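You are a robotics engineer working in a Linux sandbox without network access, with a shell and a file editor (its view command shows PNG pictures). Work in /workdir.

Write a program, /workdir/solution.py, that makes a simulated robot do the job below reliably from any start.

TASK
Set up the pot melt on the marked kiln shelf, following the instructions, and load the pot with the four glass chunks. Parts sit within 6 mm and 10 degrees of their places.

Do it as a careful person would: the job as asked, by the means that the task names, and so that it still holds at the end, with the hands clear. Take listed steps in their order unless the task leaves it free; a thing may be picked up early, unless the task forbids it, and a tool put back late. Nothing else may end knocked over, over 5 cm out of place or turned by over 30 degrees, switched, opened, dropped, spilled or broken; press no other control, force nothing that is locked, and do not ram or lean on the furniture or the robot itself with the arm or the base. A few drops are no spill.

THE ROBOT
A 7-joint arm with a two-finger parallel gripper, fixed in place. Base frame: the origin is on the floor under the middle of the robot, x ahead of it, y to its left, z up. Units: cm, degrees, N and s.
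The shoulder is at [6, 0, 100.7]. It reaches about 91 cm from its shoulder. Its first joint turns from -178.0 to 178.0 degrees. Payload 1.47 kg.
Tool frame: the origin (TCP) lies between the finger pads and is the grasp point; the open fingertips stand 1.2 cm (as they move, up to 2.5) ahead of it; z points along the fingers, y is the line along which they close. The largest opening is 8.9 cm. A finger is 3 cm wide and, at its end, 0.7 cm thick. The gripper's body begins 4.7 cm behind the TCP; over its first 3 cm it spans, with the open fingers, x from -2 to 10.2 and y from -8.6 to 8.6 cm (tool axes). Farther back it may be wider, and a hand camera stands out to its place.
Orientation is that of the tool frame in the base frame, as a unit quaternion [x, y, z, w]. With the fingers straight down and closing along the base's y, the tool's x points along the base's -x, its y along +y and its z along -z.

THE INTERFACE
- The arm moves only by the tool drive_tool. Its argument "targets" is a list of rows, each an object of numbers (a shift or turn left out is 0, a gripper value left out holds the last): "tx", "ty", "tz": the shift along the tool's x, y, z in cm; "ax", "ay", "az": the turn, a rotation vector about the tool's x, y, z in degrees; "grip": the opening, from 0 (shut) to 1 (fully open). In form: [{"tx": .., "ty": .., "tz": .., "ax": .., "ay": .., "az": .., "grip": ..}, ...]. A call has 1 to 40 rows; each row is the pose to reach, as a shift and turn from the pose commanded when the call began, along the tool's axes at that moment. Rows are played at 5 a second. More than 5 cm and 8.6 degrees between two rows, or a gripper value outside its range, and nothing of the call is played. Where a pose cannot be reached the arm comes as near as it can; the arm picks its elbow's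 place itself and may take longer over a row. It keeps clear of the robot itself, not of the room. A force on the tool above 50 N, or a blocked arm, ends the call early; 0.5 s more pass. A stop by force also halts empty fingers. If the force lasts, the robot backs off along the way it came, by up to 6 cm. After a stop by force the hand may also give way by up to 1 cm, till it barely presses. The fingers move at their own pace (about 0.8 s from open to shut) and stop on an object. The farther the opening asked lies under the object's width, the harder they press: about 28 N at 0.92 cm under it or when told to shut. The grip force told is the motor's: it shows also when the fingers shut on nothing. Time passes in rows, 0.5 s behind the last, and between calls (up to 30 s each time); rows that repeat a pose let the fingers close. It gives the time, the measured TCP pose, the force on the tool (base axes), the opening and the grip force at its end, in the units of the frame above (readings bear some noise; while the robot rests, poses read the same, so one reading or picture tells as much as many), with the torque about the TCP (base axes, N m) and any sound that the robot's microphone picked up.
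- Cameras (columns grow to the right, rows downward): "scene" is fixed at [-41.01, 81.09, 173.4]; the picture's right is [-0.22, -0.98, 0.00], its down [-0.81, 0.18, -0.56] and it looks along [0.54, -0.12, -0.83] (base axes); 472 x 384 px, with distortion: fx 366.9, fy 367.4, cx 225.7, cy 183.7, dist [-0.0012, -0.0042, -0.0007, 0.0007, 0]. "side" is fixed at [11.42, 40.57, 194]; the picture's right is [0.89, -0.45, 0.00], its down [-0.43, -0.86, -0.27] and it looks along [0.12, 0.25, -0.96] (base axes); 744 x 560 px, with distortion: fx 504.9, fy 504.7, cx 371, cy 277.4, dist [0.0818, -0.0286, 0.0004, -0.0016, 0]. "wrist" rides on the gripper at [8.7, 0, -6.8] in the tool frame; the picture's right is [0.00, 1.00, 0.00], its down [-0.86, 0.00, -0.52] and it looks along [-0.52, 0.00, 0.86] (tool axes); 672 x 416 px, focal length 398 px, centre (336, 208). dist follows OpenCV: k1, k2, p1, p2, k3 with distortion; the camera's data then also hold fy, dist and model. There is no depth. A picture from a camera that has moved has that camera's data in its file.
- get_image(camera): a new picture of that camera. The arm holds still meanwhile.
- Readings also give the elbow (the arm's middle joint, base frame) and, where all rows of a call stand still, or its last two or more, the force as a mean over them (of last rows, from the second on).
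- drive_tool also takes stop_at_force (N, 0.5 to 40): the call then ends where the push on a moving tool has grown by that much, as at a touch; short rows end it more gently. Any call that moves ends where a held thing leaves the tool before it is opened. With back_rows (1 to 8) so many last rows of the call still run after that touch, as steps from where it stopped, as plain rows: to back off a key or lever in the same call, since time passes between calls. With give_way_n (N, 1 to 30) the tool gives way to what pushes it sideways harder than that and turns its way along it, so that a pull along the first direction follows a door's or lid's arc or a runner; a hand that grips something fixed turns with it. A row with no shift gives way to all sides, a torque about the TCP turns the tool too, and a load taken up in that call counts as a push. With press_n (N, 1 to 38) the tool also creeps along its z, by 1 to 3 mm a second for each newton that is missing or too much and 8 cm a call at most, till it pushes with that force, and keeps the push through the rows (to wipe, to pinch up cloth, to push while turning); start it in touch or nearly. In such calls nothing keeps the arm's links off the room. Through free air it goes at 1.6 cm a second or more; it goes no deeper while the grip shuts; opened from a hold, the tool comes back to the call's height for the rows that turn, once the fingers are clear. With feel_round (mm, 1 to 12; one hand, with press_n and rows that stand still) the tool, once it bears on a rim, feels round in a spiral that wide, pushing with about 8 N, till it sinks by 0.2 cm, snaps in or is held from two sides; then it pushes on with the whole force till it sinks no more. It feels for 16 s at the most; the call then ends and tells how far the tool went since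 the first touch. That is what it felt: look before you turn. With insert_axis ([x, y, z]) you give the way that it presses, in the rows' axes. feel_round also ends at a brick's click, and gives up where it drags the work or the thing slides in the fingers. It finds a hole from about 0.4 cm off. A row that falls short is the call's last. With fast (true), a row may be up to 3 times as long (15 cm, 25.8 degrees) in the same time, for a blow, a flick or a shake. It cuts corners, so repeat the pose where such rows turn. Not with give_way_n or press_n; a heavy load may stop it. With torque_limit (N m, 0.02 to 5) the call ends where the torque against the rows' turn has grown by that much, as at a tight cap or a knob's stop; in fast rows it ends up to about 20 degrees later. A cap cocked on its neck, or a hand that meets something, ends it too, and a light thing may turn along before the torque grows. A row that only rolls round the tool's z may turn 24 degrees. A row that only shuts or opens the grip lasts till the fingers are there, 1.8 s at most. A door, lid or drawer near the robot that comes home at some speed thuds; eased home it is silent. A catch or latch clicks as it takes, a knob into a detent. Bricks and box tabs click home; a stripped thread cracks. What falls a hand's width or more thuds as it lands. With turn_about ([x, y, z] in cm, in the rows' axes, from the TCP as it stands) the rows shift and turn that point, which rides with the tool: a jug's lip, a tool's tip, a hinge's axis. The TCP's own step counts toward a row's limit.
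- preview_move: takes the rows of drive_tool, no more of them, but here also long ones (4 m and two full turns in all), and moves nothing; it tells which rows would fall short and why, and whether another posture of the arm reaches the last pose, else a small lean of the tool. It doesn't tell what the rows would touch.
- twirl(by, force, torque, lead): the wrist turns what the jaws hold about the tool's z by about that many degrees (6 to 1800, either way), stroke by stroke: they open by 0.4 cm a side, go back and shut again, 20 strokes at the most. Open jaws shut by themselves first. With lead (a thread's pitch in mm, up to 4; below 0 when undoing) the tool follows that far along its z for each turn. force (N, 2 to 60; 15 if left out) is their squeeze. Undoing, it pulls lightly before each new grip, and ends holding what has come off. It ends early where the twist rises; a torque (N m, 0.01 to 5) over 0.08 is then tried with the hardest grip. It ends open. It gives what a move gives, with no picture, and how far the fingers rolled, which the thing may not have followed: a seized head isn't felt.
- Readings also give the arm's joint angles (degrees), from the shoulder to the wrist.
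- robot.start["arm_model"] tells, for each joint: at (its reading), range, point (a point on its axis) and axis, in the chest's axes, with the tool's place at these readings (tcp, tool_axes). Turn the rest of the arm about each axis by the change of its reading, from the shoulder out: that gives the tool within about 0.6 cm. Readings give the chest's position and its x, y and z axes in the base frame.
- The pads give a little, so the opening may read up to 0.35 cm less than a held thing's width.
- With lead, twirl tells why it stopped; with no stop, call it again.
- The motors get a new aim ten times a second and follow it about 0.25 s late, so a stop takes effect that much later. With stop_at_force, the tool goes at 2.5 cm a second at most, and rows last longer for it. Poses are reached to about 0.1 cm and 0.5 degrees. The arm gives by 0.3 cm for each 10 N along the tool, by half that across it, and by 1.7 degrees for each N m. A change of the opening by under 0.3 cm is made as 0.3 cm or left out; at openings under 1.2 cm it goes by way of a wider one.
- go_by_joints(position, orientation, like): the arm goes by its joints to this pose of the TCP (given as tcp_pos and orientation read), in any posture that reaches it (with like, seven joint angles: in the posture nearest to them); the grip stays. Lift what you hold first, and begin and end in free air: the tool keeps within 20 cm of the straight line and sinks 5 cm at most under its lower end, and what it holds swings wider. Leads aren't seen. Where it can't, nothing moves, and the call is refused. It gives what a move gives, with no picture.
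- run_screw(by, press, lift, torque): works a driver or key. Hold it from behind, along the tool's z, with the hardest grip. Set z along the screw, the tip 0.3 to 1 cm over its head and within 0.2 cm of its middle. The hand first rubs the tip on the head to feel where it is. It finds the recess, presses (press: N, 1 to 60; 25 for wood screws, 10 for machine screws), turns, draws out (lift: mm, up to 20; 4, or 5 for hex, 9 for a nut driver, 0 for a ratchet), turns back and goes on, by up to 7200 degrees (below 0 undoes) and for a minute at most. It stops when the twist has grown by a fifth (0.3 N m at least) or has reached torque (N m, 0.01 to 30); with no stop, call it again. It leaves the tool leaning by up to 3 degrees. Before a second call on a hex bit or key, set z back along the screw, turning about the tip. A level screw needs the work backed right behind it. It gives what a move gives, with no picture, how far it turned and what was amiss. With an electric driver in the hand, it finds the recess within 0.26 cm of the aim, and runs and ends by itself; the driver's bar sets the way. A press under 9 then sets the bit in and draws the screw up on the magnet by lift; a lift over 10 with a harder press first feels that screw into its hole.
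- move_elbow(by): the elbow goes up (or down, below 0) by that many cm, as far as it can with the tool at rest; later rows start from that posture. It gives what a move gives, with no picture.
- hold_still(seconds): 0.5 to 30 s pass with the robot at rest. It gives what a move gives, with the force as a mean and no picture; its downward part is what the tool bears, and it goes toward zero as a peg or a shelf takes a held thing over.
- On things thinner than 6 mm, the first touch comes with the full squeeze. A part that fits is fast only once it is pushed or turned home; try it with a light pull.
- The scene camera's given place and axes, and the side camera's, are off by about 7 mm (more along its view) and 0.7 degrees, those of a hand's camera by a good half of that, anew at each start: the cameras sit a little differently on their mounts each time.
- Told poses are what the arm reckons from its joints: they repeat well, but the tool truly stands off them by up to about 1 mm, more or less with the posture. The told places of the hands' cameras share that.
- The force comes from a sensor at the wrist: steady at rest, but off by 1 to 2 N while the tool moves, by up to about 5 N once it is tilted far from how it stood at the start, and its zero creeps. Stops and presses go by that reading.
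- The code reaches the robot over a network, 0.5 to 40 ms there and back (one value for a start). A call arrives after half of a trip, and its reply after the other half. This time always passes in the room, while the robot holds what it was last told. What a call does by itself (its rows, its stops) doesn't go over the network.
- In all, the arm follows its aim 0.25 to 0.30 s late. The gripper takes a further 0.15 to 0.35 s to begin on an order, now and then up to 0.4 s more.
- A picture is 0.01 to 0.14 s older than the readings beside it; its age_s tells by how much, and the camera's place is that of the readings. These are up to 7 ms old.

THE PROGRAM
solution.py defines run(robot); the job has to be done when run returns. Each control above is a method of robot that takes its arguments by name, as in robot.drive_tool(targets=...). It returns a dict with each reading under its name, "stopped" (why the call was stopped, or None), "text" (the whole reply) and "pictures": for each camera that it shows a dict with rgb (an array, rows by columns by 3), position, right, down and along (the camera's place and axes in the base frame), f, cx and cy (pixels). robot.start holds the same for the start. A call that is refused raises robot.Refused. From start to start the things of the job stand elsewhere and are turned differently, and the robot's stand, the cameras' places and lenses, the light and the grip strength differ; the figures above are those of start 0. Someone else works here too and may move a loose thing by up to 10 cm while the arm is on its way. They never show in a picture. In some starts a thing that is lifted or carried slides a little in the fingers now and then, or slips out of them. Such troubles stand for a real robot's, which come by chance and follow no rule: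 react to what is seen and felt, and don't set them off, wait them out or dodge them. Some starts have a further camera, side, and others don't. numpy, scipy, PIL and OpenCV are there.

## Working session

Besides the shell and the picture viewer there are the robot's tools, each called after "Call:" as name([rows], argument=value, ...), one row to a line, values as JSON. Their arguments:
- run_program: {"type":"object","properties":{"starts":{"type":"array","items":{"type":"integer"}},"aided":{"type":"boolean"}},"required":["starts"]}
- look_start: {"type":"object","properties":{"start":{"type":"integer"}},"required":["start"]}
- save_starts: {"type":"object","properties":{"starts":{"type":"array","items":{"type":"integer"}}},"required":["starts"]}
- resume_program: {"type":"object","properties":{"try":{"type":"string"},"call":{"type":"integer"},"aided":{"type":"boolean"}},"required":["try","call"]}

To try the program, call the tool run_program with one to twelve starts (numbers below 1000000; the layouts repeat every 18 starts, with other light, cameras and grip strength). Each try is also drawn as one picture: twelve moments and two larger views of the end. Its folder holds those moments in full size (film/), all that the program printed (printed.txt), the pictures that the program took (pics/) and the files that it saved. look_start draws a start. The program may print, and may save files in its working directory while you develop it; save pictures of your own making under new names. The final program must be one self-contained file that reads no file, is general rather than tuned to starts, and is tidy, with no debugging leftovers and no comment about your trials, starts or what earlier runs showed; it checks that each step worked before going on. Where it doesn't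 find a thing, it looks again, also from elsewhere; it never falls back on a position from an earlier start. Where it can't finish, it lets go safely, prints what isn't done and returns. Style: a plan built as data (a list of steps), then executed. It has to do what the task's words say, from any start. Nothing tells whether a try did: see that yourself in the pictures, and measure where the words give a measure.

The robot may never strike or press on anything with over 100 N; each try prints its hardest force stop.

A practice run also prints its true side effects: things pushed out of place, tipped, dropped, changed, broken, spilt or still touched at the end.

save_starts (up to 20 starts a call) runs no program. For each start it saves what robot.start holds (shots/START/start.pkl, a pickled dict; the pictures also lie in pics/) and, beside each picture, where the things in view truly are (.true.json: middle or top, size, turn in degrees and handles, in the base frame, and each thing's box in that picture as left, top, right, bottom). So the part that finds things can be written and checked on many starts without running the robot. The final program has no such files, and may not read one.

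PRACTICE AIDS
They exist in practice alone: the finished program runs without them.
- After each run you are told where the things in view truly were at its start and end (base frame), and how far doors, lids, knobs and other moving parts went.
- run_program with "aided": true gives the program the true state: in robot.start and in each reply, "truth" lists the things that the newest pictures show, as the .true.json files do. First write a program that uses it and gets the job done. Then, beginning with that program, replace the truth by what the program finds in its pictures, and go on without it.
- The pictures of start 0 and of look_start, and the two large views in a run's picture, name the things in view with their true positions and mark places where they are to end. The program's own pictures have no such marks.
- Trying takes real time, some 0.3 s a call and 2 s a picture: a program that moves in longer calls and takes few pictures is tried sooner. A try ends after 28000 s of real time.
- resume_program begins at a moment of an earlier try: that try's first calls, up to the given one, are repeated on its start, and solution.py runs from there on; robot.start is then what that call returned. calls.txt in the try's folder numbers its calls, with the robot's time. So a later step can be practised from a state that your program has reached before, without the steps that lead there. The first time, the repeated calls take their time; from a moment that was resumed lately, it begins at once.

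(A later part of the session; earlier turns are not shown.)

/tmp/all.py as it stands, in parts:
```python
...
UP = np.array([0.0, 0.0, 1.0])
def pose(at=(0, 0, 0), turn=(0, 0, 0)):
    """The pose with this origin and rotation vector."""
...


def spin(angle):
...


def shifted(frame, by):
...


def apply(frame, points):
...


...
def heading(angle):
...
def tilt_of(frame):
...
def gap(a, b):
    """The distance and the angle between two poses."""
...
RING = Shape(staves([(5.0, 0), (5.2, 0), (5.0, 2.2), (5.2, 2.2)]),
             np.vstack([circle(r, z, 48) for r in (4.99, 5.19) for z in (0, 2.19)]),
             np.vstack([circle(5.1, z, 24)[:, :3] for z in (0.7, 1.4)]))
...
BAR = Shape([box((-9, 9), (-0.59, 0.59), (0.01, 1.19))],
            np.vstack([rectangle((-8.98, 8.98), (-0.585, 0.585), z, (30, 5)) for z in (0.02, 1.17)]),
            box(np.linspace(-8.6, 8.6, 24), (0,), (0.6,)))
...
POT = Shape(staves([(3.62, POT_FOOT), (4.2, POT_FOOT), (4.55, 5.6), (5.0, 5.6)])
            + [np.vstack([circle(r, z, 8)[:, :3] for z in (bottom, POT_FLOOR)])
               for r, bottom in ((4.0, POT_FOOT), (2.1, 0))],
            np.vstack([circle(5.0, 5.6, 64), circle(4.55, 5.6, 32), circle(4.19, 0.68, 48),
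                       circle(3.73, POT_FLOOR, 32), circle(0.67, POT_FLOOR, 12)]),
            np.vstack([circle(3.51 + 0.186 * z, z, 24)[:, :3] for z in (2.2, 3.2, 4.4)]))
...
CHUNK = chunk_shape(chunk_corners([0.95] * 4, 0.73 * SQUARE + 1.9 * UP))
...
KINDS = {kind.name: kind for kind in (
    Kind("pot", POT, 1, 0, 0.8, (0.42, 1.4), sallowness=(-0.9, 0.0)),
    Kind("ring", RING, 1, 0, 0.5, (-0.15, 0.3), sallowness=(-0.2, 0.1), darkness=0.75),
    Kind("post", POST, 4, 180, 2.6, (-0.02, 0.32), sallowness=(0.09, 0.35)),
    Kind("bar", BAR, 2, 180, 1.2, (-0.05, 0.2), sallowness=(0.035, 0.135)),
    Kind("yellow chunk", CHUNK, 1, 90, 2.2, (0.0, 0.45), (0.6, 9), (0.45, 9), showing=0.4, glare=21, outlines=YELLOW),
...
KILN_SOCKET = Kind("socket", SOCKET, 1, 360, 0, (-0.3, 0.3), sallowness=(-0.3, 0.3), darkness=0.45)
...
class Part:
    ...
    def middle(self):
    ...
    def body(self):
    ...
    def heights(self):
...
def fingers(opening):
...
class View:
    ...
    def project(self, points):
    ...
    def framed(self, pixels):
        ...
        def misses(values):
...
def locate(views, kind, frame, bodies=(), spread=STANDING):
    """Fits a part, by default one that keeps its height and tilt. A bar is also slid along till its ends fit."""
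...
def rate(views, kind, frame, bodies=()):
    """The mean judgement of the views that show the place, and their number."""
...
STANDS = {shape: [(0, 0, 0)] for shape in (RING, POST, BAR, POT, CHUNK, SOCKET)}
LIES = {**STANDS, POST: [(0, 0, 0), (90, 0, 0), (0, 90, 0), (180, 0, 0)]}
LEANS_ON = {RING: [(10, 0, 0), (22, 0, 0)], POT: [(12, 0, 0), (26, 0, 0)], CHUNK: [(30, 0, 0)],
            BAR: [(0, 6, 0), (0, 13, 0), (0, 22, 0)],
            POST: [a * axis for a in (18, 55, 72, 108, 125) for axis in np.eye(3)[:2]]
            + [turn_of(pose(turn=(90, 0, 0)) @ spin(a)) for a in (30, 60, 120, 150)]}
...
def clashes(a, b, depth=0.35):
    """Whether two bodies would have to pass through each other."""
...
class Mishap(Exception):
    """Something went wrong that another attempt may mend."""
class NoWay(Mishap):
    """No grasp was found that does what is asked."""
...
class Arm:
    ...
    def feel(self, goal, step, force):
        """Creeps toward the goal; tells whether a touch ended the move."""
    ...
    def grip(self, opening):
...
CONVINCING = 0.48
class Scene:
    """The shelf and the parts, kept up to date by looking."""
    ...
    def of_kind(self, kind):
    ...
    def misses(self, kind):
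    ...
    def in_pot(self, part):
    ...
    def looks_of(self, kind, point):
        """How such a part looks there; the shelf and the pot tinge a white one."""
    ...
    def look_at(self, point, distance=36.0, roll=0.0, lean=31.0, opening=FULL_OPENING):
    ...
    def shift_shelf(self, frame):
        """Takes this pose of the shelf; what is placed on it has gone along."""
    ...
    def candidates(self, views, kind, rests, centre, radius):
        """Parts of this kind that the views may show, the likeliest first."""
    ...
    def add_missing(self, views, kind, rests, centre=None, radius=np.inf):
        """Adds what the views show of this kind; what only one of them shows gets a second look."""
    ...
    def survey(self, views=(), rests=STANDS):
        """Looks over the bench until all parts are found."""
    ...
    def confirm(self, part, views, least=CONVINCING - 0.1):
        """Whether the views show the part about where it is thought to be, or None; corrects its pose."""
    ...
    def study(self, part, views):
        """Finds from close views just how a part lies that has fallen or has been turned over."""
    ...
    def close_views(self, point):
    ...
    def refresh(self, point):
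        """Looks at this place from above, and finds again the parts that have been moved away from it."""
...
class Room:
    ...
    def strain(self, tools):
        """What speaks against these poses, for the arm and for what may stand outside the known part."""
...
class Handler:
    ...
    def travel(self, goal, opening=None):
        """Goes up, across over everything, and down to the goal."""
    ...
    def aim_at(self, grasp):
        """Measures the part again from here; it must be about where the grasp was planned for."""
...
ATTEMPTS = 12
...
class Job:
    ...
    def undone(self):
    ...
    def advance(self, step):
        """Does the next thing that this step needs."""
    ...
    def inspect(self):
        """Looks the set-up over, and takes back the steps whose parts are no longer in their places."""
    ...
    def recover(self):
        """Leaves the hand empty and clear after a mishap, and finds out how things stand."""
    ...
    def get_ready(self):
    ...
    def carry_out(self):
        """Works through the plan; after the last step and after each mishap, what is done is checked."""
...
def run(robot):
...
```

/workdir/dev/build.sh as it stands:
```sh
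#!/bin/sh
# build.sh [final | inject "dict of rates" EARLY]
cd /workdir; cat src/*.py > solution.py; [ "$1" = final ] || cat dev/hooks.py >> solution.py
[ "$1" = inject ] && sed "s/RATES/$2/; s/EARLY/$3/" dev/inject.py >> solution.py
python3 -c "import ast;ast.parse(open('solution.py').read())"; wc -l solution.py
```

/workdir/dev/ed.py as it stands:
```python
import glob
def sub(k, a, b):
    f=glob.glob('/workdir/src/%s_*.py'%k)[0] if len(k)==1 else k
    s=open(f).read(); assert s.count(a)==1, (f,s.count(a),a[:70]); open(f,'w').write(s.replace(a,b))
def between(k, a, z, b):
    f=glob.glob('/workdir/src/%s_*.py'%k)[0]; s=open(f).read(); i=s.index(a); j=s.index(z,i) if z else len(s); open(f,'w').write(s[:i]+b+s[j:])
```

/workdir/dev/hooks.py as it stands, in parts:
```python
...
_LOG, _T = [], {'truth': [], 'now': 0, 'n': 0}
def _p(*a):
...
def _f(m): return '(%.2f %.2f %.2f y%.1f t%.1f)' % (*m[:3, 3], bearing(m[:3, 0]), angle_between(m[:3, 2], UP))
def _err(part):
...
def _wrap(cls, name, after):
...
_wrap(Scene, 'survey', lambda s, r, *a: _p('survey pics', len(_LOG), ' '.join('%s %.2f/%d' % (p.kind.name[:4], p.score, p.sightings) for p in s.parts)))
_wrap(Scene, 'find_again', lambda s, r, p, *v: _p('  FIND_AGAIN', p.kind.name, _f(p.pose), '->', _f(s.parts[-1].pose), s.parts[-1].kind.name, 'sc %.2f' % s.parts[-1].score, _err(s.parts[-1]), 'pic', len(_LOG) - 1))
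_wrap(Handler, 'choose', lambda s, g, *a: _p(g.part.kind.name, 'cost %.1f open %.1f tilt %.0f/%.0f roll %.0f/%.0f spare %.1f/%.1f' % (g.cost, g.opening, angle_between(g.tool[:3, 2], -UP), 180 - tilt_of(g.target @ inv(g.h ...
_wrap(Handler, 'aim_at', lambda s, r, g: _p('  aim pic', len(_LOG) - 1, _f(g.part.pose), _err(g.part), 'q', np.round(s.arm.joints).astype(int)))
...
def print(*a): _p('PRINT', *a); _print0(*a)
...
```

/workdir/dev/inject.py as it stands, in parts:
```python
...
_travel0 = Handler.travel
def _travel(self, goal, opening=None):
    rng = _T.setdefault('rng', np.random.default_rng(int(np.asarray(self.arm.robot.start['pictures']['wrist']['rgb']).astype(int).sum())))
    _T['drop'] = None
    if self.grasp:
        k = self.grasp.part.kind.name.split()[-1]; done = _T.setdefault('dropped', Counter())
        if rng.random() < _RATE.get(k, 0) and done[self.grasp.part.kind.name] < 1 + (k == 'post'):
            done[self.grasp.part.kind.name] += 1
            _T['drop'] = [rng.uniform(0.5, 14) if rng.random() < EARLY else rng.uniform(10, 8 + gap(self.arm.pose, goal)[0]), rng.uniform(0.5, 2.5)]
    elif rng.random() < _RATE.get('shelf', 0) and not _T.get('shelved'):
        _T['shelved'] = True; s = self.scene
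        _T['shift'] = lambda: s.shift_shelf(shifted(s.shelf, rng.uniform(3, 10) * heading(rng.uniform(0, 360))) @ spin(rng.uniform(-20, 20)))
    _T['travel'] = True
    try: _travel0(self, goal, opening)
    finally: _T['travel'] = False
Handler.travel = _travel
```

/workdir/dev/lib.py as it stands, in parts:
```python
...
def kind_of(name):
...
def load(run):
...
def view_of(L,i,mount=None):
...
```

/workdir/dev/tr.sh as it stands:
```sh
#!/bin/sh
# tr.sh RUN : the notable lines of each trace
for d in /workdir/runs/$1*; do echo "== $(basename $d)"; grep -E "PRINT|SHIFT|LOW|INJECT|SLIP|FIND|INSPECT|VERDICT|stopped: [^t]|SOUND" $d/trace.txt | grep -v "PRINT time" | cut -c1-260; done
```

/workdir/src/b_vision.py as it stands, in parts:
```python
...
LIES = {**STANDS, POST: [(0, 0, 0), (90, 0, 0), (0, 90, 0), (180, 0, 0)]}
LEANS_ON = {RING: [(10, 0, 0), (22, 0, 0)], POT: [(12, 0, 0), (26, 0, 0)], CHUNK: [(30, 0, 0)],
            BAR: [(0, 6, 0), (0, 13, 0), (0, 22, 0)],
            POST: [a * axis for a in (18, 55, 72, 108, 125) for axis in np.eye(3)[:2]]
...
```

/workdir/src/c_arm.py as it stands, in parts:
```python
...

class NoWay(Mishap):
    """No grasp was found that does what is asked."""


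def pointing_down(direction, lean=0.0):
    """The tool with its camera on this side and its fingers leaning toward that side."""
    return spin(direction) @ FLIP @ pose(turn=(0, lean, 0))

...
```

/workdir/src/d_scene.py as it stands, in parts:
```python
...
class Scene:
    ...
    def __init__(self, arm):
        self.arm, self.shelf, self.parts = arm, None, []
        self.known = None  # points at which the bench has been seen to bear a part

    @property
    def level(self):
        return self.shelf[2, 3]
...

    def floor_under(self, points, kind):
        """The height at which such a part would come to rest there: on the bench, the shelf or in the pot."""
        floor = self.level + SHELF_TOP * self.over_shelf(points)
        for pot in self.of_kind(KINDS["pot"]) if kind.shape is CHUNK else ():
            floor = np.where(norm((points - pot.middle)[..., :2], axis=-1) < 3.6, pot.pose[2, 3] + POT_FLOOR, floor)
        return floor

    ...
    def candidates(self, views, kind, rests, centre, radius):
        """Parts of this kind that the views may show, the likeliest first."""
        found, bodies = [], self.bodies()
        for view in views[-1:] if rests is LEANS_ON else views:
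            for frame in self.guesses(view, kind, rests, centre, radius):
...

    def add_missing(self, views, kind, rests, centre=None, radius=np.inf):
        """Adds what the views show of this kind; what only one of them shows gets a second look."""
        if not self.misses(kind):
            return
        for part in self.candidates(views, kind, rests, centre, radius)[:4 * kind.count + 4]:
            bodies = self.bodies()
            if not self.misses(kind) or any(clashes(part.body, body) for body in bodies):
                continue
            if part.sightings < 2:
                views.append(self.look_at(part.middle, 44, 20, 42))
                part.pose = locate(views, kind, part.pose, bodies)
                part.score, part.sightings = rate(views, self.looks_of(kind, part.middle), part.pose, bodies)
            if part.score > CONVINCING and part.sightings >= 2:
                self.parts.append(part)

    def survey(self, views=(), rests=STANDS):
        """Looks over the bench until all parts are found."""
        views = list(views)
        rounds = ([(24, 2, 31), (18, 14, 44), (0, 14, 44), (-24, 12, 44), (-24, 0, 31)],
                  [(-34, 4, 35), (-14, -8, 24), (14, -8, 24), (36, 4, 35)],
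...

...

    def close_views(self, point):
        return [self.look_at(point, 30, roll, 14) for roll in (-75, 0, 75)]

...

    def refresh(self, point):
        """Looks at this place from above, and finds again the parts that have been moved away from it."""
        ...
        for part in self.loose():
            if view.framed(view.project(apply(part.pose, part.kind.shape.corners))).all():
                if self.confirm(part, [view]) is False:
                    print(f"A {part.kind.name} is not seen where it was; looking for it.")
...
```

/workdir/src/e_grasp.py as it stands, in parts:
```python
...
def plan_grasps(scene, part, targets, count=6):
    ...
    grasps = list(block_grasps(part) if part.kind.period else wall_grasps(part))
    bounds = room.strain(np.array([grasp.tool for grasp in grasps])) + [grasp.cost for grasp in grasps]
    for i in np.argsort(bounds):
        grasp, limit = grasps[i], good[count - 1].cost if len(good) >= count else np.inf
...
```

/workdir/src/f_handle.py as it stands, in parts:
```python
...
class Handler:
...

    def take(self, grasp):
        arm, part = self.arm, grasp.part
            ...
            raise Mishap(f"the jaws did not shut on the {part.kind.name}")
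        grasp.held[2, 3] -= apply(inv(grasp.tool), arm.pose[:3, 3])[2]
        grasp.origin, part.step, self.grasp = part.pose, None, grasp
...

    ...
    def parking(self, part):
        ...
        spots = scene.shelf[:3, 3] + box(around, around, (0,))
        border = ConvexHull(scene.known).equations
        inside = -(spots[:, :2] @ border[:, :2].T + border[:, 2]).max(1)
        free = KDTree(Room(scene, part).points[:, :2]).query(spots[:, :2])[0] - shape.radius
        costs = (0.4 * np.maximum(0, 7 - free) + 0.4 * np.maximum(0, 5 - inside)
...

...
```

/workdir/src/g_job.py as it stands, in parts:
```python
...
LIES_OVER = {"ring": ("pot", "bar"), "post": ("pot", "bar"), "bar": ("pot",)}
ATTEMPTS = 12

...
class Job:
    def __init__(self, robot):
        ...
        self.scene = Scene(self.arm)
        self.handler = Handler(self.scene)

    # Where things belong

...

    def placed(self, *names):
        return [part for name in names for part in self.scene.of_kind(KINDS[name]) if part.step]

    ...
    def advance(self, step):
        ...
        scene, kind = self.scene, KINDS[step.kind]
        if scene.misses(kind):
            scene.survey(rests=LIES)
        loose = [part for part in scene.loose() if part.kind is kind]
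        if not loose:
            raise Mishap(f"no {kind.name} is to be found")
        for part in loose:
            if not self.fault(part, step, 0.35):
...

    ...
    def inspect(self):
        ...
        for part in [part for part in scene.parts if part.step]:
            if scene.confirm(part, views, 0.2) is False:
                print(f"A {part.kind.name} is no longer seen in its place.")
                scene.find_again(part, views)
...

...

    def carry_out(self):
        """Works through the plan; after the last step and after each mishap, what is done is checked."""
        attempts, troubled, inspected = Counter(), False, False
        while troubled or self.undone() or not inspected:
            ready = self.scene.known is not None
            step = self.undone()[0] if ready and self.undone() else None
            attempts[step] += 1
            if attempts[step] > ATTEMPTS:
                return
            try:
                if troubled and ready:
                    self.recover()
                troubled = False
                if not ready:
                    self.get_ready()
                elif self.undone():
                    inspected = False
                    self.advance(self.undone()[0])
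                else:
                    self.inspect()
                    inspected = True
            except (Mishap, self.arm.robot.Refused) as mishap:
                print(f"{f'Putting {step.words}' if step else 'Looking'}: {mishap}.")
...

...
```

```bash
cd /workdir; grep -E -B2 -A3 "SLIP" runs/01[4-7]*/trace.txt | cut -c1-230 | head -80; grep -h -E "FIND_AGAIN" runs/01[4-6]*/trace.txt | cut -c1-200
```

```text
runs/015_start11/trace.txt-[367]   aim pic 64 (65.40 36.47 68.49 y45.0 t0.0) err [-0.    0.07 -0.01] a-0 tilt0 q [ 26  63   9  63  -9  55 -10]
runs/015_start11/trace.txt-[371]   held pic 65 sc 0.72 [1.5  0.   2.76] (65.32 36.51 71.48 y45.0 t0.3) err [ 0.02  0.01 -0.02] a-0 tilt0 open 1.22
runs/015_start11/trace.txt:[372]    SLIP at [64.3 35.4 79.9]
runs/015_start11/trace.txt-[372] PRINT Putting a bar in the near notches: a move was stopped: stopped in row 4: the held thing left the tool; the commanded pose is now the measured one.
runs/015_start11/trace.txt-[394]   FIND_AGAIN bar (65.34 36.45 68.49 y45.0 t0.0) -> (65.41 36.25 68.48 y44.2 t0.0) bar sc 0.83 err [ 0.01  0.05 -0.02] a0 tilt0 pic 70
runs/015_start11/trace.txt-[408] INSPECT pic 73 post 0.71 post 0.66 post 0.70 post 0.72 bar 0.83 ring 0.72
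--
runs/015_start12/trace.txt-[181]   aim pic 28 (16.74 54.90 68.45 y-35.6 t0.0) err [ 0.04 -0.1  -0.11] a0 tilt0 q [ 61  39  20 106 -20  38  38]
runs/015_start12/trace.txt-[185]   held pic 29 sc 0.77 [-0.05 -0.    4.97] (16.78 54.99 71.48 y-35.6 t0.0) err [ 0.08 -0.02 -0.08] a0 tilt0 open 2.59
runs/015_start12/trace.txt:[186]    SLIP at [16.7 54.9 81.5]
runs/015_start12/trace.txt-[186] PRINT Putting a post on the far right square: a move was stopped: stopped in row 4: the held thing left the tool; the commanded pose is now the measured one.
runs/015_start12/trace.txt-[207]   FIND_AGAIN post (16.71 54.87 68.45 y-35.6 t0.0) -> (20.08 56.73 69.73 y-46.0 t90.0) post sc 0.78 err [ 0.04 -0.07 -0.07] a0 tilt90 pic 34
runs/015_start12/trace.txt-[213] post cost 10.0 open 4.6 tilt 0/0 roll 31/87 spare 11.6/18.4
--
runs/015_start14/trace.txt-[280]   aim pic 48 (69.98 32.62 68.51 y44.2 t0.0) err [-0.02  0.02  0.01] a0 tilt0 q [ 11  50  17  90 -10  20 -15]
runs/015_start14/trace.txt-[284]   aim pic 49 (69.97 32.63 68.51 y44.1 t0.0) err [-0.03  0.03  0.01] a0 tilt0 q [ 12  56  16  87 -11  16 -16]
runs/015_start14/trace.txt:[288]    SLIP at [69.1 31.8 74.7]
runs/015_start14/trace.txt-[288] PRINT Putting a bar in the far notches: a move was stopped: stopped in row 6: the held thing left the tool; the commanded pose is now the measured one.
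runs/015_start14/trace.txt-[309]   FIND_AGAIN bar (69.99 32.64 68.51 y44.1 t0.0) -> (69.76 32.64 68.51 y43.9 t0.0) bar sc 0.91 err [-0.04  0.04  0.01] a-0 tilt0 pic 54
runs/015_start14/trace.txt-[322] INSPECT pic 57 ring 0.79 post 0.71 post 0.71 post 0.71 post 0.75
--
runs/016_start5/trace.txt-[232]   aim pic 35 (23.75 70.66 68.44 y132.0 t0.0) err [ 0.15 -0.04 -0.12] a0 tilt0 q [ 57  64  22  66   3  42 -68]
runs/016_start5/trace.txt-[236]   held pic 36 sc 0.81 [-1.36 -0.    4.75] (23.83 70.62 71.43 y131.7 t0.4) err [ 0.13 -0.06 -0.23] a1 tilt0 open 2.6
runs/016_start5/trace.txt:[238]    SLIP at [24.2 70.1 82.4]
runs/016_start5/trace.txt-[238] PRINT Putting a post on the near left square: a move was stopped: stopped in row 5: the held thing left the tool; the commanded pose is now the measured one.
runs/016_start5/trace.txt-[260]   FIND_AGAIN post (23.72 70.61 68.44 y132.0 t0.0) -> (30.28 77.01 70.32 y-54.7 t97.3) post sc 0.78 err [ 0.11 -0.09 -0.09] a0 tilt82 pic 41
runs/016_start5/trace.txt-[266] post cost 3.9 open 4.6 tilt 54/43 roll 39/-67 spare 5.7/6.7
--
runs/016_start5/trace.txt-[399]   aim pic 66 (29.98 49.59 69.72 y-123.4 t90.0) err [ 0.05  0.03 -0.08] a90 tilt90 q [ 86  62   1  74 -46  82 143]
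runs/016_start5/trace.txt-[403]   held pic 67 sc 0.67 [1.39 0.01 4.98] (30.04 49.58 72.70 y-123.4 t90.0) err [ 0.1   0.02 -0.2 ] a13 tilt90 open 2.6
runs/016_start5/trace.txt:[404]    SLIP at [25.9 52.3 81.4]
runs/016_start5/trace.txt-[404] PRINT Putting a post on the near left square: a move was stopped: stopped in row 5: the held thing left the tool; the commanded pose is now the measured one.
runs/016_start5/trace.txt-[436]   FIND_AGAIN post (29.99 49.62 69.72 y-123.4 t90.0) -> (23.48 55.31 69.72 y136.7 t90.0) post sc 0.74 err [ 0.07 -0.05 -0.08] a6 tilt90 pic 74
runs/016_start5/trace.txt-[441] post cost 2.5 open 4.6 tilt 54/36 roll -62/-52 spare 20.5/5.2
--
runs/017_start21/trace.txt-[530]   aim pic 92 (57.68 27.39 68.51 y51.7 t0.0) err [-0.02 -0.01  0.01] a-0 tilt0 q [ 25  37   3 100  -2  42 -22]
runs/017_start21/trace.txt-[534]   aim pic 93 (57.67 27.40 68.51 y51.6 t0.0) err [-0.03 -0.    0.01] a-0 tilt0 q [ 26  43   3  99  -3  38 -22]
runs/017_start21/trace.txt:[538]    SLIP at [57.7 27.5 74.3]
runs/017_start21/trace.txt-[538] PRINT Putting a bar in the far notches: a move was stopped: stopped in row 6: the held thing left the tool; the commanded pose is now the measured one.
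runs/017_start21/trace.txt-[560]   FIND_AGAIN bar (57.72 27.49 68.51 y51.6 t0.0) -> (58.50 26.57 68.51 y51.1 t0.0) bar sc 0.87 err [-0.   -0.03  0.01] a0 tilt90 pic 98
runs/017_start21/trace.txt-[566] bar cost 6.6 open 3.2 tilt 0/0 roll -26/91 spare 16.1/1.2
[541]   FIND_AGAIN green chunk (47.07 42.66 75.91 y30.0 t0.0) -> (47.37 42.55 75.91 y47.2 t0.0) green chunk sc 0.41 err [ 0.07  0.05 -0.01] a2 tilt0 pic 87
[668]   FIND_AGAIN blue chunk (49.11 43.44 75.91 y40.0 t0.0) -> (49.47 43.60 75.91 y38.7 t0.0) blue chunk sc 0.24 err [ 0.07  0.1  -0.01] a-0 tilt0 pic 113
[533]   FIND_AGAIN blue chunk (52.13 13.27 68.47 y59.4 t0.0) -> (52.06 13.29 68.47 y59.3 t0.0) blue chunk sc 0.79 err [-0.04 -0.01 -0.06] a1 tilt0 pic 83
[552]   FIND_AGAIN blue chunk (52.06 13.29 68.47 y59.3 t0.0) -> (52.08 13.29 68.47 y58.5 t0.0) blue chunk sc 0.79 err [-0.02 -0.01 -0.06] a1 tilt0 pic 88
[572]   FIND_AGAIN blue chunk (52.08 13.29 68.47 y58.5 t0.0) -> (52.08 13.30 68.47 y59.5 t0.0) blue chunk sc 0.78 err [-0.02 -0.   -0.06] a2 tilt0 pic 93
[736]   FIND_AGAIN blue chunk (49.39 42.47 75.87 y40.0 t0.0) -> (49.15 42.22 75.87 y44.8 t0.0) blue chunk sc 0.50 err [-0.05  0.12 -0.06] a-2 tilt0 pic 122
[206]   FIND_AGAIN post (7.11 52.22 68.46 y145.4 t0.0) -> (7.74 57.44 68.46 y138.2 t0.0) post sc 0.80 err [-0.06  0.04 -0.1 ] a0 tilt0 pic 36
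[109]   FIND_AGAIN ring (31.86 53.80 68.49 y0.0 t0.0) -> (32.93 50.96 68.49 y0.0 t0.0) ring sc 0.82 err [ 0.03  0.06 -0.01] a-0 tilt0 pic 16
[394]   FIND_AGAIN bar (65.34 36.45 68.49 y45.0 t0.0) -> (65.41 36.25 68.48 y44.2 t0.0) bar sc 0.83 err [ 0.01  0.05 -0.02] a0 tilt0 pic 70
[561]   FIND_AGAIN green chunk (66.95 22.90 68.49 y78.5 t0.0) -> (67.00 22.91 68.49 y-11.0 t0.0) green chunk sc 0.81 err [-0.    0.01 -0.03] a-1 tilt0 pic 100
[207]   FIND_AGAIN post (16.71 54.87 68.45 y-35.6 t0.0) -> (20.08 56.73 69.73 y-46.0 t90.0) post sc 0.78 err [ 0.04 -0.07 -0.07] a0 tilt90 pic 34
[269]   FIND_AGAIN post (20.49 51.75 69.77 y-105.0 t89.8) -> (20.54 51.75 69.73 y74.8 t90.0) post sc 0.82 err [ 0.1  -0.09 -0.07] a-0 tilt90 pic 45
[336]   FIND_AGAIN post (22.86 51.15 68.63 y-75.0 t0.4) -> (22.53 50.97 68.45 y105.7 t0.0) post sc 0.81 err [ 0.03 -0.03 -0.11] a1 tilt0 pic 56
[251]   FIND_AGAIN post (12.92 64.28 68.47 y-14.4 t0.0) -> (20.50 58.39 68.47 y-12.5 t0.0) post sc 0.86 err [-0.2  -0.01 -0.09] a-0 tilt0 pic 41
[309]   FIND_AGAIN bar (69.99 32.64 68.51 y44.1 t0.0) -> (69.76 32.64 68.51 y43.9 t0.0) bar sc 0.91 err [-0.04  0.04  0.01] a-0 tilt0 pic 54
[155]   FIND_AGAIN post (19.58 39.24 68.47 y140.7 t0.0) -> (19.13 38.91 68.47 y145.0 t0.0) post sc 0.82 err [ 0.03  0.01 -0.09] a-0 tilt0 pic 25
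[537]   FIND_AGAIN white chunk (49.83 50.95 75.96 y52.1 t0.0) -> (49.94 51.06 75.86 y-48.6 t20.9) white chunk sc 0.62 err [-0.06 -0.12 -0.03] a-2 tilt0 pic 90
[540]   FIND_AGAIN white chunk (64.47 0.28 68.51 y82.5 t0.0) -> (64.55 0.27 68.51 y77.1 t0.0) white chunk sc 0.61 err [-0.05 -0.03  0.09] a-1 tilt0 pic 90
[588]   FIND_AGAIN white chunk (64.42 0.29 68.51 y82.2 t0.0) -> (64.43 0.35 68.72 y74.6 t16.2) white chunk sc 0.56 err [-0.02 -0.18  0.25] a-3 tilt0 pic 99
[632]   FIND_AGAIN white chunk (64.40 0.30 68.72 y75.3 t16.2) -> (64.59 0.28 68.51 y75.7 t0.0) white chunk sc 0.61 err [-0.01 -0.02  0.09] a-2 tilt0 pic 106
[679]   FIND_AGAIN white chunk (64.46 0.28 68.51 y83.3 t0.0) -> (64.34 0.34 68.62 y75.3 t15.2) white chunk sc 0.56 err [-0.05 -0.1   0.16] a-3 tilt0 pic 115
[723]   FIND_AGAIN white chunk (64.30 0.14 68.62 y76.5 t15.2) -> (64.56 0.23 68.51 y76.2 t0.0) white chunk sc 0.61 err [-0.04 -0.07  0.09] a-2 tilt0 pic 122
[760]   FIND_AGAIN white chunk (64.55 0.31 68.51 y80.2 t0.0) -> (64.60 0.28 68.51 y79.8 t0.0) white chunk sc 0.62 err [ 0.   -0.02  0.09] a2 tilt0 pic 130
[799]   FIND_AGAIN white chunk (64.50 0.30 68.51 y82.9 t0.0) -> (64.57 0.25 68.51 y76.4 t0.0) white chunk sc 0.61 err [-0.03 -0.05  0.09] a-2 tilt0 pic 138
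[465]   FIND_AGAIN green chunk (58.00 8.01 68.42 y61.9 t0.0) -> (57.98 7.88 68.42 y61.8 t0.0) green chunk sc 0.78 err [-0.02 -0.02 -0.1 ] a-1 tilt0 pic 80
[523]   FIND_AGAIN green chunk (40.10 24.39 75.82 y43.9 t0.0) -> (40.45 23.96 75.82 y40.3 t0.0) green chunk sc 0.69 err [ 0.05 -0.04 -0.11] a0 tilt0 pic 90
[260]   FIND_AGAIN post (23.72 70.61 68.44 y132.0 t0.0) -> (30.28 77.01 70.32 y-54.7 t97.3) post sc 0.78 err [ 0.11 -0.09 -0.09] a0 tilt82 pic 41
[318]   FIND_AGAIN post (27.91 50.84 68.61 y45.0 t0.2) -> (27.91 50.78 73.32 y134.9 t180.0) post sc 0.83 err [ 0.11 -0.12 -0.12] a90 tilt180 pic 52
[383]   FIND_AGAIN post (25.85 52.08 70.17 y-119.6 t90.2) -> (30.00 49.52 69.72 y-123.4 t90.0) post sc 0.73 err [ 0.06 -0.04 -0.08] a90 tilt90 pic 63
[436]   FIND_AGAIN post (29.99 49.62 69.72 y-123.4 t90.0) -> (23.48 55.31 69.72 y136.7 t90.0) post sc 0.74 err [ 0.07 -0.05 -0.08] a6 tilt90 pic 74
[530]   FIND_AGAIN green chunk (39.04 36.07 75.87 y40.0 t0.0) -> (38.46 35.61 75.87 y43.8 t0.0) green chunk sc 0.71 err [-0.04  0.01 -0.06] a-0 tilt0 pic 87
```

```bash
cd /workdir; cp -r src /tmp/src_v17; cd dev; cat > /tmp/e1.py <<'EOF'
from ed import *
sub('b', "LEANS_ON = {RING: [(10, 0, 0), (22, 0, 0)], POT: [(12, 0, 0), (26, 0, 0)], CHUNK: [(30, 0, 0)],\n            BAR: [(0, 6, 0), (0, 13, 0), (0, 22, 0)],",
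 "LEANS_ON = {RING: [(a, 0, 0) for a in (10, 21, 32, 44)], POT: [(12, 0, 0), (26, 0, 0)], CHUNK: [(30, 0, 0)],\n            BAR: [(0, a, 0) for a in (6, 13, 22, 32)],")
sub('c', '''class NoWay(Mishap):
    """No grasp was found that does what is asked."""
''', '''class NoWay(Mishap):
    """No grasp was found that does what is asked."""


class Lost(Mishap):
    """A part is nowhere to be seen."""
''')
sub('d', '''        self.known = None  # points at which the bench has been seen to bear a part
''', '''        self.known = None  # points at which the bench has been seen to bear a part
        self.refuted = []  # what only looked like the part that is sought
        self.failed = []   # tool poses in which taking a part has failed
''')
sub('d', '''    def floor_under(self, points, kind):''', '''    def outside(self, points):
        """How far the points lie outside the known part of the bench."""
        border = ConvexHull(self.known).equations
        return (points[..., :2] @ border[:, :2].T + border[:, 2]).max(-1)

    def floor_under(self, points, kind):''')
sub('f', '''        border = ConvexHull(scene.known).equations
        inside = -(spots[:, :2] @ border[:, :2].T + border[:, 2]).max(1)
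''', '''        inside = -scene.outside(spots)
''')
sub('d', "for view in views[-1:] if rests is LEANS_ON else views:", "for view in views[-1:] if rests is LEANS_ON and centre is not None else views:")
between('d', '    def add_missing(', '    def survey(', '''    def add_missing(self, views, kind, rests, centre=None, radius=np.inf):
        """Adds what the views show of this kind.

        What only one of them shows gets a second look, and what may have fallen a close one.
        """
        if not self.misses(kind):
            return
        for part in self.candidates(views, kind, rests, centre, radius)[:4 * kind.count + 4]:
            bodies = self.bodies()
            if not self.misses(kind) or any(clashes(part.body, body) for body in bodies):
                continue
            if part.sightings < 2:
                views.append(self.look_at(part.middle, 44, 20, 42))
                part.pose = locate(views, kind, part.pose, bodies)
                part.score, part.sightings = rate(views, self.looks_of(kind, part.middle), part.pose, bodies)
            if part.score > CONVINCING and part.sightings >= 2 and (rests is STANDS or self.bears_close_look(part)):
                self.parts.append(part)

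''')
between('d', '    def close_views(', '    def refresh(', '''    def bears_close_look(self, part):
        """Whether the part is really there, seen from close by; corrects its pose."""
        kind, first = part.kind, part.body
        if any(body[0] is kind.shape and clashes(first, body) for body in self.refuted):
            return False
        distance = 30 + np.clip(1.5 * self.outside(part.middle), 0, 14)
        views = [self.look_at(part.middle, distance, roll, 14) for roll in (-75, 75, 0)]
        self.study(part, views)
        if part.score < 0.7:
            for other in self.candidates(views, kind, LEANS_ON, part.middle, 4)[:3]:
                self.study(other, views)
                if other.score > part.score + 0.08:
                    part.pose, part.score = other.pose, other.score
        if part.score > (0.42 if kind.shape is CHUNK else 0.58):
            return True
        self.refuted.append(first)
        return False

    def find_again(self, part, views=()):
        """Searches for a part that is no longer where it was, and for those that it may have knocked aside."""
        centre, views, kinds = part.middle * (1, 1, 0) + self.level * UP, list(views), [part.kind]
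        self.parts.remove(part)
        self.refuted.clear()
        for roll, lean, rests, radius in ((0, 28, LIES, 14), (-60, 14, LIES, 26), (60, 14, LEANS_ON, 18)):
            views.append(self.look_at(centre, 42, roll, lean))
            for other in list(self.parts) if radius > 14 else ():
                near = norm(other.middle - centre) < 20 and other.kind is not KILN_SOCKET and not self.in_pot(other)
                if near and self.confirm(other, views, 0.3) is False:
                    self.parts.remove(other)
                    kinds.append(other.kind)
            for kind in dict.fromkeys(kinds):
                self.add_missing(views, kind, rests, centre, radius)
            if not any(map(self.misses, kinds)):
                return
        self.survey(rests=LIES)

''')
sub('d', '''            if view.framed(view.project(apply(part.pose, part.kind.shape.corners))).all():
''', '''            if part in self.parts and view.framed(view.project(apply(part.pose, part.kind.shape.corners))).all():
''')
sub('e', '''    bounds = room.strain(np.array([grasp.tool for grasp in grasps])) + [grasp.cost for grasp in grasps]
''', '''    tools = np.array([grasp.tool for grasp in grasps])
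    bounds = room.strain(tools) + [grasp.cost for grasp in grasps]
    for failed in scene.failed:
        bounds += 8 * (norm((tools - failed)[:, :3, 3], axis=1) < 2) * (np.abs(tools[:, :3, 1] @ failed[:3, 1]) > 0.9)
''')
between('f', '    def take(', '        grasp.held[2, 3] -=', '''    def give_up(self, grasp, reason):
        """Notes that this grasp has failed, and finds out anew how the part lies."""
        self.scene.failed.append(grasp.tool)
        self.scene.find_again(grasp.part)
        raise Mishap(reason)

    def take(self, grasp):
        arm, part = self.arm, grasp.part
        above = part.heights.max() + 4.0 - apply(grasp.tool, fingers(grasp.opening).corners)[:, 2].min()
        self.travel(shifted(grasp.tool, above * UP), grasp.opening)
        self.aim_at(grasp)
        if any(arm.feel(shifted(grasp.tool, height * UP), 0.5, 6) for height in (above - 1.5, 0)):
            self.give_up(grasp, f"the way down to the {part.kind.name} was not free")
        self.aim_at(grasp)
        if gap(arm.pose, grasp.tool)[0] > 0.12 or gap(arm.pose, grasp.tool)[1] > 1.0:
            arm.feel(grasp.tool, 0.2, 6)
        arm.grip(0)
        if abs(arm.opening - part.kind.width) > min(0.5, 0.6 * part.kind.width):
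            arm.grip(grasp.opening)
            self.give_up(grasp, f"the jaws did not shut on the {part.kind.name}")
''')
sub('g', 'ATTEMPTS = 12', 'ATTEMPTS = 20  # for each step, those that only put things right included')
sub('g', '''        self.handler = Handler(self.scene)
''', '''        self.handler = Handler(self.scene)
        self.attempts = Counter()
''')
sub('g', '''    def placed(self, *names):''', '''    def next_step(self):
        """The first step that is still to be tried, or None. Only a chunk may be passed over."""
        for step in self.undone():
            if self.attempts[step] < ATTEMPTS:
                return step
            if "chunk" not in step.kind:
                break
        return None

    def placed(self, *names):''')
sub('g', '''        if scene.misses(kind):
            scene.survey(rests=LIES)
        loose = [part for part in scene.loose() if part.kind is kind]
        if not loose:
            raise Mishap(f"no {kind.name} is to be found")
''', '''        for rests in (LIES, LEANS_ON):
            if all(part.step for part in scene.of_kind(kind)):
                scene.refuted.clear()
                scene.survey(rests=rests)
        loose = [part for part in scene.loose() if part.kind is kind]
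        if not loose:
            self.attempts[step] = ATTEMPTS
            raise Mishap(f"no {kind.name} is to be found")
''')
sub('c', '''

class Lost(Mishap):
    """A part is nowhere to be seen."""
''', '')
sub('g', '''            if scene.confirm(part, views, 0.2) is False:
''', '''            if part not in scene.parts:
                continue
            if scene.confirm(part, views, 0.2) is False:
''')
between('g', '    def carry_out(', '            except (Mishap, self.arm', '''    def carry_out(self):
        """Works through the plan; after the last step and after each mishap, what is done is checked."""
        troubled, inspected = False, False
        while self.attempts[None] < ATTEMPTS:
            ready = self.scene.known is not None
            step = self.next_step() if ready else None
            self.attempts[step] += 1
            try:
                if not ready:
                    self.get_ready()
                elif troubled:
                    self.recover()
                elif step:
                    inspected = False
                    self.advance(step)
                elif not inspected:
                    self.inspect()
                    inspected = True
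                else:
                    return
                troubled = False
''')
sub('/workdir/dev/inject.py', '''        _T['shift'] = lambda: s.shift_shelf(shifted(s.shelf, rng.uniform(3, 10) * heading(rng.uniform(0, 360))) @ spin(rng.uniform(-20, 20)))
''', '''        _T['true_shelf'] = s.shelf; _T['shift'] = True
''')
sub('/workdir/dev/inject.py', '''    try: _travel0(self, goal, opening)
    finally: _T['travel'] = False
Handler.travel = _travel''', '''    try: _travel0(self, goal, opening)
    finally: _T['travel'] = False
Handler.travel = _travel
_adv0 = Job.advance
def _adv(self, step):
    if _T.pop('shift', None):
        s, rng = self.scene, _T['rng']
        s.shift_shelf(shifted(s.shelf, rng.uniform(2, 10) * heading(rng.uniform(0, 360))) @ spin(rng.uniform(-20, 20))); _p('INJECT shelf belief; true', _f(_T['true_shelf']))
    _adv0(self, step)
Job.advance = _adv''')
sub('/workdir/dev/hooks.py', '''_wrap(Handler, 'choose',''', '''_wrap(Scene, 'bears_close_look', lambda s, r, p: _p('  CLOSE', p.kind.name, _f(p.pose), 'sc %.2f' % p.score, r, _err(p), 'pic', len(_LOG) - 1))
_wrap(Handler, 'choose',''')
EOF
python3 /tmp/e1.py; sed -i 's/"PRINT|SHIFT/"PRINT|CLOSE|SHIFT/' tr.sh
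python3 - <<'EOF'
import re
s=open('/workdir/dev/hooks.py').read()
a=s.index("_wrap(Scene, 'find_again'"); b=s.index('\n',a)
s=s[:a]+"_wrap(Scene, 'find_again', lambda s, r, p, *v: _p('  FIND_AGAIN', p.kind.name, _f(p.pose), 'missing', [k.name for k in KINDS.values() if s.misses(k)], 'pic', len(_LOG) - 1))"+s[b:]
open('/workdir/dev/hooks.py','w').write(s)
EOF
./build.sh inject "ring=0.7, post=0.2, bar=0.35, pot=0.8, chunk=0.4" 0.8
```

```text
1874 solution.pyTraceback (most recent call last):
  File "/tmp/e1.py", line 1, in <module>
    from ed import *
ModuleNotFoundError: No module named 'ed'
```

```bash
cd /workdir/dev; PYTHONPATH=. python3 /tmp/e1.py && ./build.sh inject "ring=0.7, post=0.2, bar=0.35, pot=0.8, chunk=0.4" 0.8; cat > t_refind.py <<'EOF'
from lib import *
# t_refind.py run kind first last cx cy : replays the candidate search on logged pictures
L=load(sys.argv[1]); kind=KINDS[sys.argv[2]]; a,b=int(sys.argv[3]),int(sys.argv[4]); K=dict(KINDS,socket=KILN_SOCKET)
sc=Scene(None); sc.shelf=L[a]['shelf']; sc.parts=[Part(K[n],p.copy(),step=s) for n,p,s in L[a]['parts']]
views=[view_of(L,i) for i in range(a,b+1)]; centre=np.array([float(sys.argv[5]),float(sys.argv[6]),sc.level])
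print([ (t['name'],t['centre'],t.get('tilt'),t.get('yaw')) for t in L[b]['truth'] if kind_of(t['name']) is kind])
for p in list(sc.parts):
    if norm(p.middle-centre)<20 and p.kind is not KILN_SOCKET:
        r=sc.confirm(p,views,0.3); print('  neighbour',p.kind.name,p.middle,r,'%.2f'%rate(views,p.kind,p.pose,sc.bodies(p))[0])
        if r is False: sc.parts.remove(p)
for rests,n in ((LIES,'lies'),(LEANS_ON,'leans')):
    t=time.time(); C=sc.candidates(views,kind,rests,centre,18)
    print(n,'%.1fs'%(time.time()-t),[(p.middle.round(1).tolist(),round(tilt_of(p.pose)),round(p.score,2),p.sightings) for p in C[:6]])
EOF
python3 t_refind.py 017_start18 bar 92 94 58 44.5; grep -n "pic" ../runs/017_start20/trace.txt | head -12; python3 t_refind.py 017_start20 ring 15 17 30 61
```

```text
1934 solution.py
[('ceramic bar', [57.2, 37.8, 69.1], 0, 45.0), ('ceramic bar', [60.2, 41.1, 70.3], 93, 22.0)]
  neighbour ring [50.243 49.282 71.034] True 0.84
  neighbour post [42.604 51.464 72.374] True 0.72
  neighbour post [54.041 42.596 72.374] True 0.77
  neighbour post [46.115 56.003 72.374] True 0.77
  neighbour bar [57.224 37.88  69.124] True 0.72
  neighbour yellow chunk [45.945 31.116 69.484] True 0.80
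  neighbour post [57.61  47.203 72.375] True 0.76
lies 2.6s []
leans 9.3s [([60.2, 41.1, 70.3], 2, 0.84, 3), ([60.2, 41.1, 70.3], 2, 0.84, 3), ([60.2, 41.1, 70.3], 2, 0.84, 3), ([60.2, 41.1, 70.3], 2, 0.84, 3)]
1:[35] shelf (46.61 48.22 68.50 y-60.3 t0.0) [ 0.15 -0.24  0.69] [-0.03  0.07  0.34] pics 5
2:[81] survey pics 11 pot 0.90/2 ring 0.94/2 post 0.81/3 post 0.79/2 post 0.78/3 post 0.76/4 bar 0.88/5 bar 0.82/3 yell 0.81/2 gree 0.85/4 blue 0.83/2 whit 0.69/4 sock 0.66/4
4:[99]   aim pic 12 (9.19 77.35 68.50 y-0.0 t0.0) err [-0.01  0.05  0.  ] a-0 tilt0 q [ 94  61 -14  62   8  44  24]
5:[103]   aim pic 13 (9.19 77.31 68.50 y-0.0 t0.0) err [-0.01  0.01  0.  ] a0 tilt0 q [ 93  68 -13  60   7  40  25]
6:[107]   held pic 14 sc 0.90 [-0.35 -5.01  3.  ] (9.15 77.29 71.51 y0.1 t0.2) err [-0.04  0.2  -0.09] a0 tilt1 open 0.51
9:[143] survey pics 23 pot 0.90/2 post 0.81/3 post 0.79/2 post 0.78/3 post 0.76/4 bar 0.88/5 bar 0.82/3 yell 0.81/2 gree 0.85/4 blue 0.83/2 whit 0.69/4 sock 0.66/4 ring 0.84/2
10:[156]   FIND_AGAIN ring (29.92 61.23 68.50 y-0.0 t0.0) -> (71.46 20.49 68.50 y0.0 t0.0) ring sc 0.15 err [ 41.66 -41.51  -2.9 ] a-0 tilt37 pic 25
11:[171] INSPECT pic 28 
13:[202]   FIND_AGAIN ring (71.46 20.49 68.50 y0.0 t0.0) -> (71.34 19.82 69.74 y-120.3 t26.3) ring sc 0.44 err [ 41.08 -42.01  -1.77] a-0 tilt37 pic 35
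17:[234]   FIND_AGAIN ring (71.34 19.82 69.74 y-120.3 t26.3) -> (71.22 19.88 69.96 y-111.8 t24.3) ring sc 0.43 err [ 40.99 -42.    -1.53] a0 tilt37 pic 42
21:[266]   FIND_AGAIN ring (71.22 19.88 69.96 y-111.8 t24.3) -> (71.10 19.89 70.01 y-104.3 t22.8) ring sc 0.44 err [ 40.89 -42.01  -1.48] a-0 tilt37 pic 49
25:[297]   FIND_AGAIN ring (71.10 19.89 70.01 y-104.3 t22.8) -> (71.00 20.11 70.10 y-100.1 t20.6) ring sc 0.46 err [ 40.82 -41.82  -1.37] a-0 tilt37 pic 56
[('steel ring', [29.8, 62.0, 72.5], 37, 29.0)]
  neighbour post [27.349 63.247 70.944] False 0.00
  neighbour post [17.672 56.579 70.944] True 0.73
  neighbour post [26.144 56.944 70.944] True 0.65
  neighbour post [34.464 59.145 70.944] True 0.46
lies 0.4s []
leans 3.1s [([29.8, 62.1, 72.4], 37, 0.85, 3), ([29.8, 62.1, 72.4], 37, 0.84, 3)]
```

```bash
cd /workdir/dev; cat > t_second.py <<'EOF'
from lib import *
from multiprocessing import Pool
def one(run):
    L=load(run); K=dict(KINDS,socket=KILN_SOCKET)
    n=next(i for i,e in enumerate(L) if len(e['parts'])>=12)
    first=next(i for i,e in enumerate(L) if norm(e['mount'][:3,3])>0)
    idx=[first-4]+list(range(first,n)); views=[view_of(L,i) for i in idx]
    sc=Scene(None); sc.shelf=L[n]['shelf']; allp=[Part(K[k],p.copy()) for k,p,s in L[n]['parts']]; out=[]
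    for kind in KINDS.values():
        C=sc.candidates(views,kind,STANDS,None,np.inf); true=[p for p in allp if p.kind is kind]
        good=[max([c.score for c in C if norm(c.middle-t.middle)<1] or [0]) for t in true]
        bad=[c for c in C if not any(clashes(c.body,t.body) for t in true)]
        out.append('%s %.2f'%(kind.name[:4],min(good))+(' [FALSE %.2f/%d %s]'%(bad[0].score,bad[0].sightings,bad[0].middle[:2].round(0)) if bad else ''))
        sc.parts+=true
    return run[-11:]+' '+' '.join(out)
runs=[r for r in sorted(glob.glob('/workdir/runs/01[4-7]*')) if glob.glob(r+'/log.pkl')]
with Pool(4) as P:
    for r in P.imap(one,runs): print(r,flush=True)
EOF
nproc; OMP_NUM_THREADS=1 OPENBLAS_NUM_THREADS=1 timeout 560 python3 t_second.py
```

```text
2
/014_start7 pot 0.92 [FALSE 0.48/4 [72. 21.]] ring 0.87 post 0.67 bar 0.84 [FALSE 0.71/1 [54. 93.]] yell 0.76 gree 0.88 blue 0.78 whit 0.65
/014_start8 pot 0.92 ring 0.89 [FALSE 0.56/2 [74. 28.]] post 0.79 bar 0.93 [FALSE 0.91/6 [61. 35.]] yell 0.83 gree 0.90 blue 0.88 [FALSE 0.59/1 [-0. 91.]] whit 0.75
/014_start9 pot 0.89 ring 0.90 [FALSE 0.63/2 [67. 25.]] post 0.76 bar 0.91 [FALSE 0.89/5 [55. 26.]] yell 0.79 gree 0.85 blue 0.83 whit 0.68multiprocessing.pool.RemoteTraceback: 
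"""
Traceback (most recent call last):
  File "/workdir/dev/t_second.py", line 13, in one
    out.append('%s %.2f'%(kind.name[:4],min(good))+(' [FALSE %.2f/%d %s]'%(bad[0].score,bad[0].sightings,bad[0].middle[:2].round(0)) if bad else ''))
                                        ~~~^^^^^^
ValueError: min() iterable argument is empty
"""

The above exception was the direct cause of the following exception:

Traceback (most recent call last):
  File "/workdir/dev/t_second.py", line 18, in <module>
    for r in P.imap(one,runs): print(r,flush=True)
             ~~~~~~^^^^^^^^^^
ValueError: min() iterable argument is empty
```

```bash
cd /workdir/dev; python3 - <<'EOF'
s=open('t_second.py').read()
s=s.replace("if len(e['parts'])>=12)","if sum(p[0]!='socket' for p in e['parts'])>=12)").replace("Pool(4)","Pool(2)")
s=s.replace("out.append('%s %.2f'","bad=[c for c in bad if not any(clashes(c.body,b) for b in sc.bodies())]\n        out.append('%s %.2f'")
s=s.replace("return run[-11:]+' '","return run[-11:]+' n%d '%len(idx)")
open('t_second.py','w').write(s)
EOF
OMP_NUM_THREADS=1 OPENBLAS_NUM_THREADS=1 timeout 570 python3 t_second.py
```

```text
/014_start7 n7 pot 0.92 [FALSE 0.48/4 [72. 21.]] ring 0.87 post 0.67 bar 0.84 [FALSE 0.71/1 [54. 93.]] yell 0.76 gree 0.88 blue 0.78 whit 0.65
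/014_start8 n11 pot 0.92 ring 0.90 [FALSE 0.57/3 [74. 28.]] post 0.80 bar 0.90 [FALSE 0.58/3 [78. 46.]] yell 0.81 gree 0.87 blue 0.86 [FALSE 0.58/1 [-8. 99.]] whit 0.69
/014_start9 n13 pot 0.89 ring 0.90 [FALSE 0.64/1 [68. 24.]] post 0.78 bar 0.87 [FALSE 0.64/1 [50. 94.]] yell 0.72 gree 0.84 blue 0.79 whit 0.67
015_start10 n11 pot 0.93 ring 0.90 post 0.80 bar 0.91 [FALSE 0.61/5 [62. 42.]] yell 0.82 gree 0.87 blue 0.85 whit 0.67
015_start11 n7 pot 0.90 ring 0.88 [FALSE 0.64/3 [76. 34.]] post 0.78 bar 0.86 [FALSE 0.57/7 [66. 64.]] yell 0.81 gree 0.80 blue 0.83 whit 0.68
015_start12 n8 pot 0.90 ring 0.88 [FALSE 0.49/3 [70. 21.]] post 0.74 bar 0.86 [FALSE 0.66/2 [60. 81.]] yell 0.80 gree 0.82 blue 0.83 whit 0.73
015_start13 n10 pot 0.92 ring 0.93 [FALSE 0.67/3 [73. 28.]] post 0.80 bar 0.88 [FALSE 0.69/2 [-12.  77.]] yell 0.85 gree 0.84 blue 0.83 whit 0.71 [FALSE 0.52/4 [79. 47.]]
015_start14 n8 pot 0.92 ring 0.90 post 0.80 bar 0.89 [FALSE 0.66/1 [61. 98.]] yell 0.81 gree 0.87 blue 0.79 whit 0.77
015_start15 n10 pot 0.91 ring 0.90 [FALSE 0.71/2 [69. 19.]] post 0.80 bar 0.89 [FALSE 0.55/6 [63. 50.]] yell 0.81 gree 0.86 blue 0.77 whit 0.72
/016_start0 n7 pot 0.92 ring 0.88 [FALSE 0.68/2 [70. 28.]] post 0.77 bar 0.87 [FALSE 0.70/1 [ 54. 100.]] yell 0.76 gree 0.82 blue 0.81 whit 0.67 [FALSE 0.76/1 [104.  54.]]
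/016_start1 n11 pot 0.91 ring 0.89 [FALSE 0.63/2 [79. 14.]] post 0.76 bar 0.84 [FALSE 0.53/4 [86. 36.]] yell 0.83 gree 0.85 blue 0.81 whit 0.64
016_start16 n12 pot 0.92 ring 0.90 [FALSE 0.70/1 [72. 22.]] post 0.77 bar 0.87 [FALSE 0.56/6 [79. 34.]] yell 0.79 gree 0.82 blue 0.85 whit 0.75 [FALSE 0.52/1 [103.  40.]]
016_start17 n7 pot 0.90 ring 0.83 [FALSE 0.54/1 [ 3. 23.]] post 0.76 bar 0.87 [FALSE 0.59/1 [60. 68.]] yell 0.85 gree 0.84 blue 0.86 [FALSE 0.50/1 [-9. 79.]] whit 0.68
/016_start2 n7 pot 0.92 ring 0.95 [FALSE 0.86/2 [71. 21.]] post 0.74 bar 0.84 [FALSE 0.66/1 [101.  33.]] yell 0.83 gree 0.81 blue 0.86 whit 0.71
/016_start3 n6 pot 0.90 ring 0.86 [FALSE 0.52/2 [77. 32.]] post 0.76 bar 0.86 [FALSE 0.67/2 [66. 88.]] yell 0.81 gree 0.88 blue 0.86 whit 0.74 [FALSE 0.48/1 [104.  53.]]
/016_start4 n6 pot 0.91 ring 0.88 [FALSE 0.58/4 [69.  8.]] post 0.78 bar 0.87 [FALSE 0.57/5 [61. 42.]] yell 0.85 gree 0.80 blue 0.82 whit 0.74 [FALSE 0.53/1 [75. 50.]]
/016_start5 n8 pot 0.88 ring 0.88 [FALSE 0.52/2 [71. 29.]] post 0.77 bar 0.90 [FALSE 0.58/6 [65. 64.]] yell 0.77 gree 0.87 blue 0.85 [FALSE 0.60/1 [-7. 98.]] whit 0.68
/016_start6 n12 pot 0.93 ring 0.92 post 0.76 bar 0.90 [FALSE 0.56/8 [62. 41.]] yell 0.81 gree 0.85 blue 0.82 whit 0.67
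017_start18 n7 pot 0.88 ring 0.82 post 0.77 bar 0.85 [FALSE 0.65/2 [62. 83.]] yell 0.77 gree 0.80 blue 0.76 whit 0.66 [FALSE 0.56/1 [104.  55.]]
```

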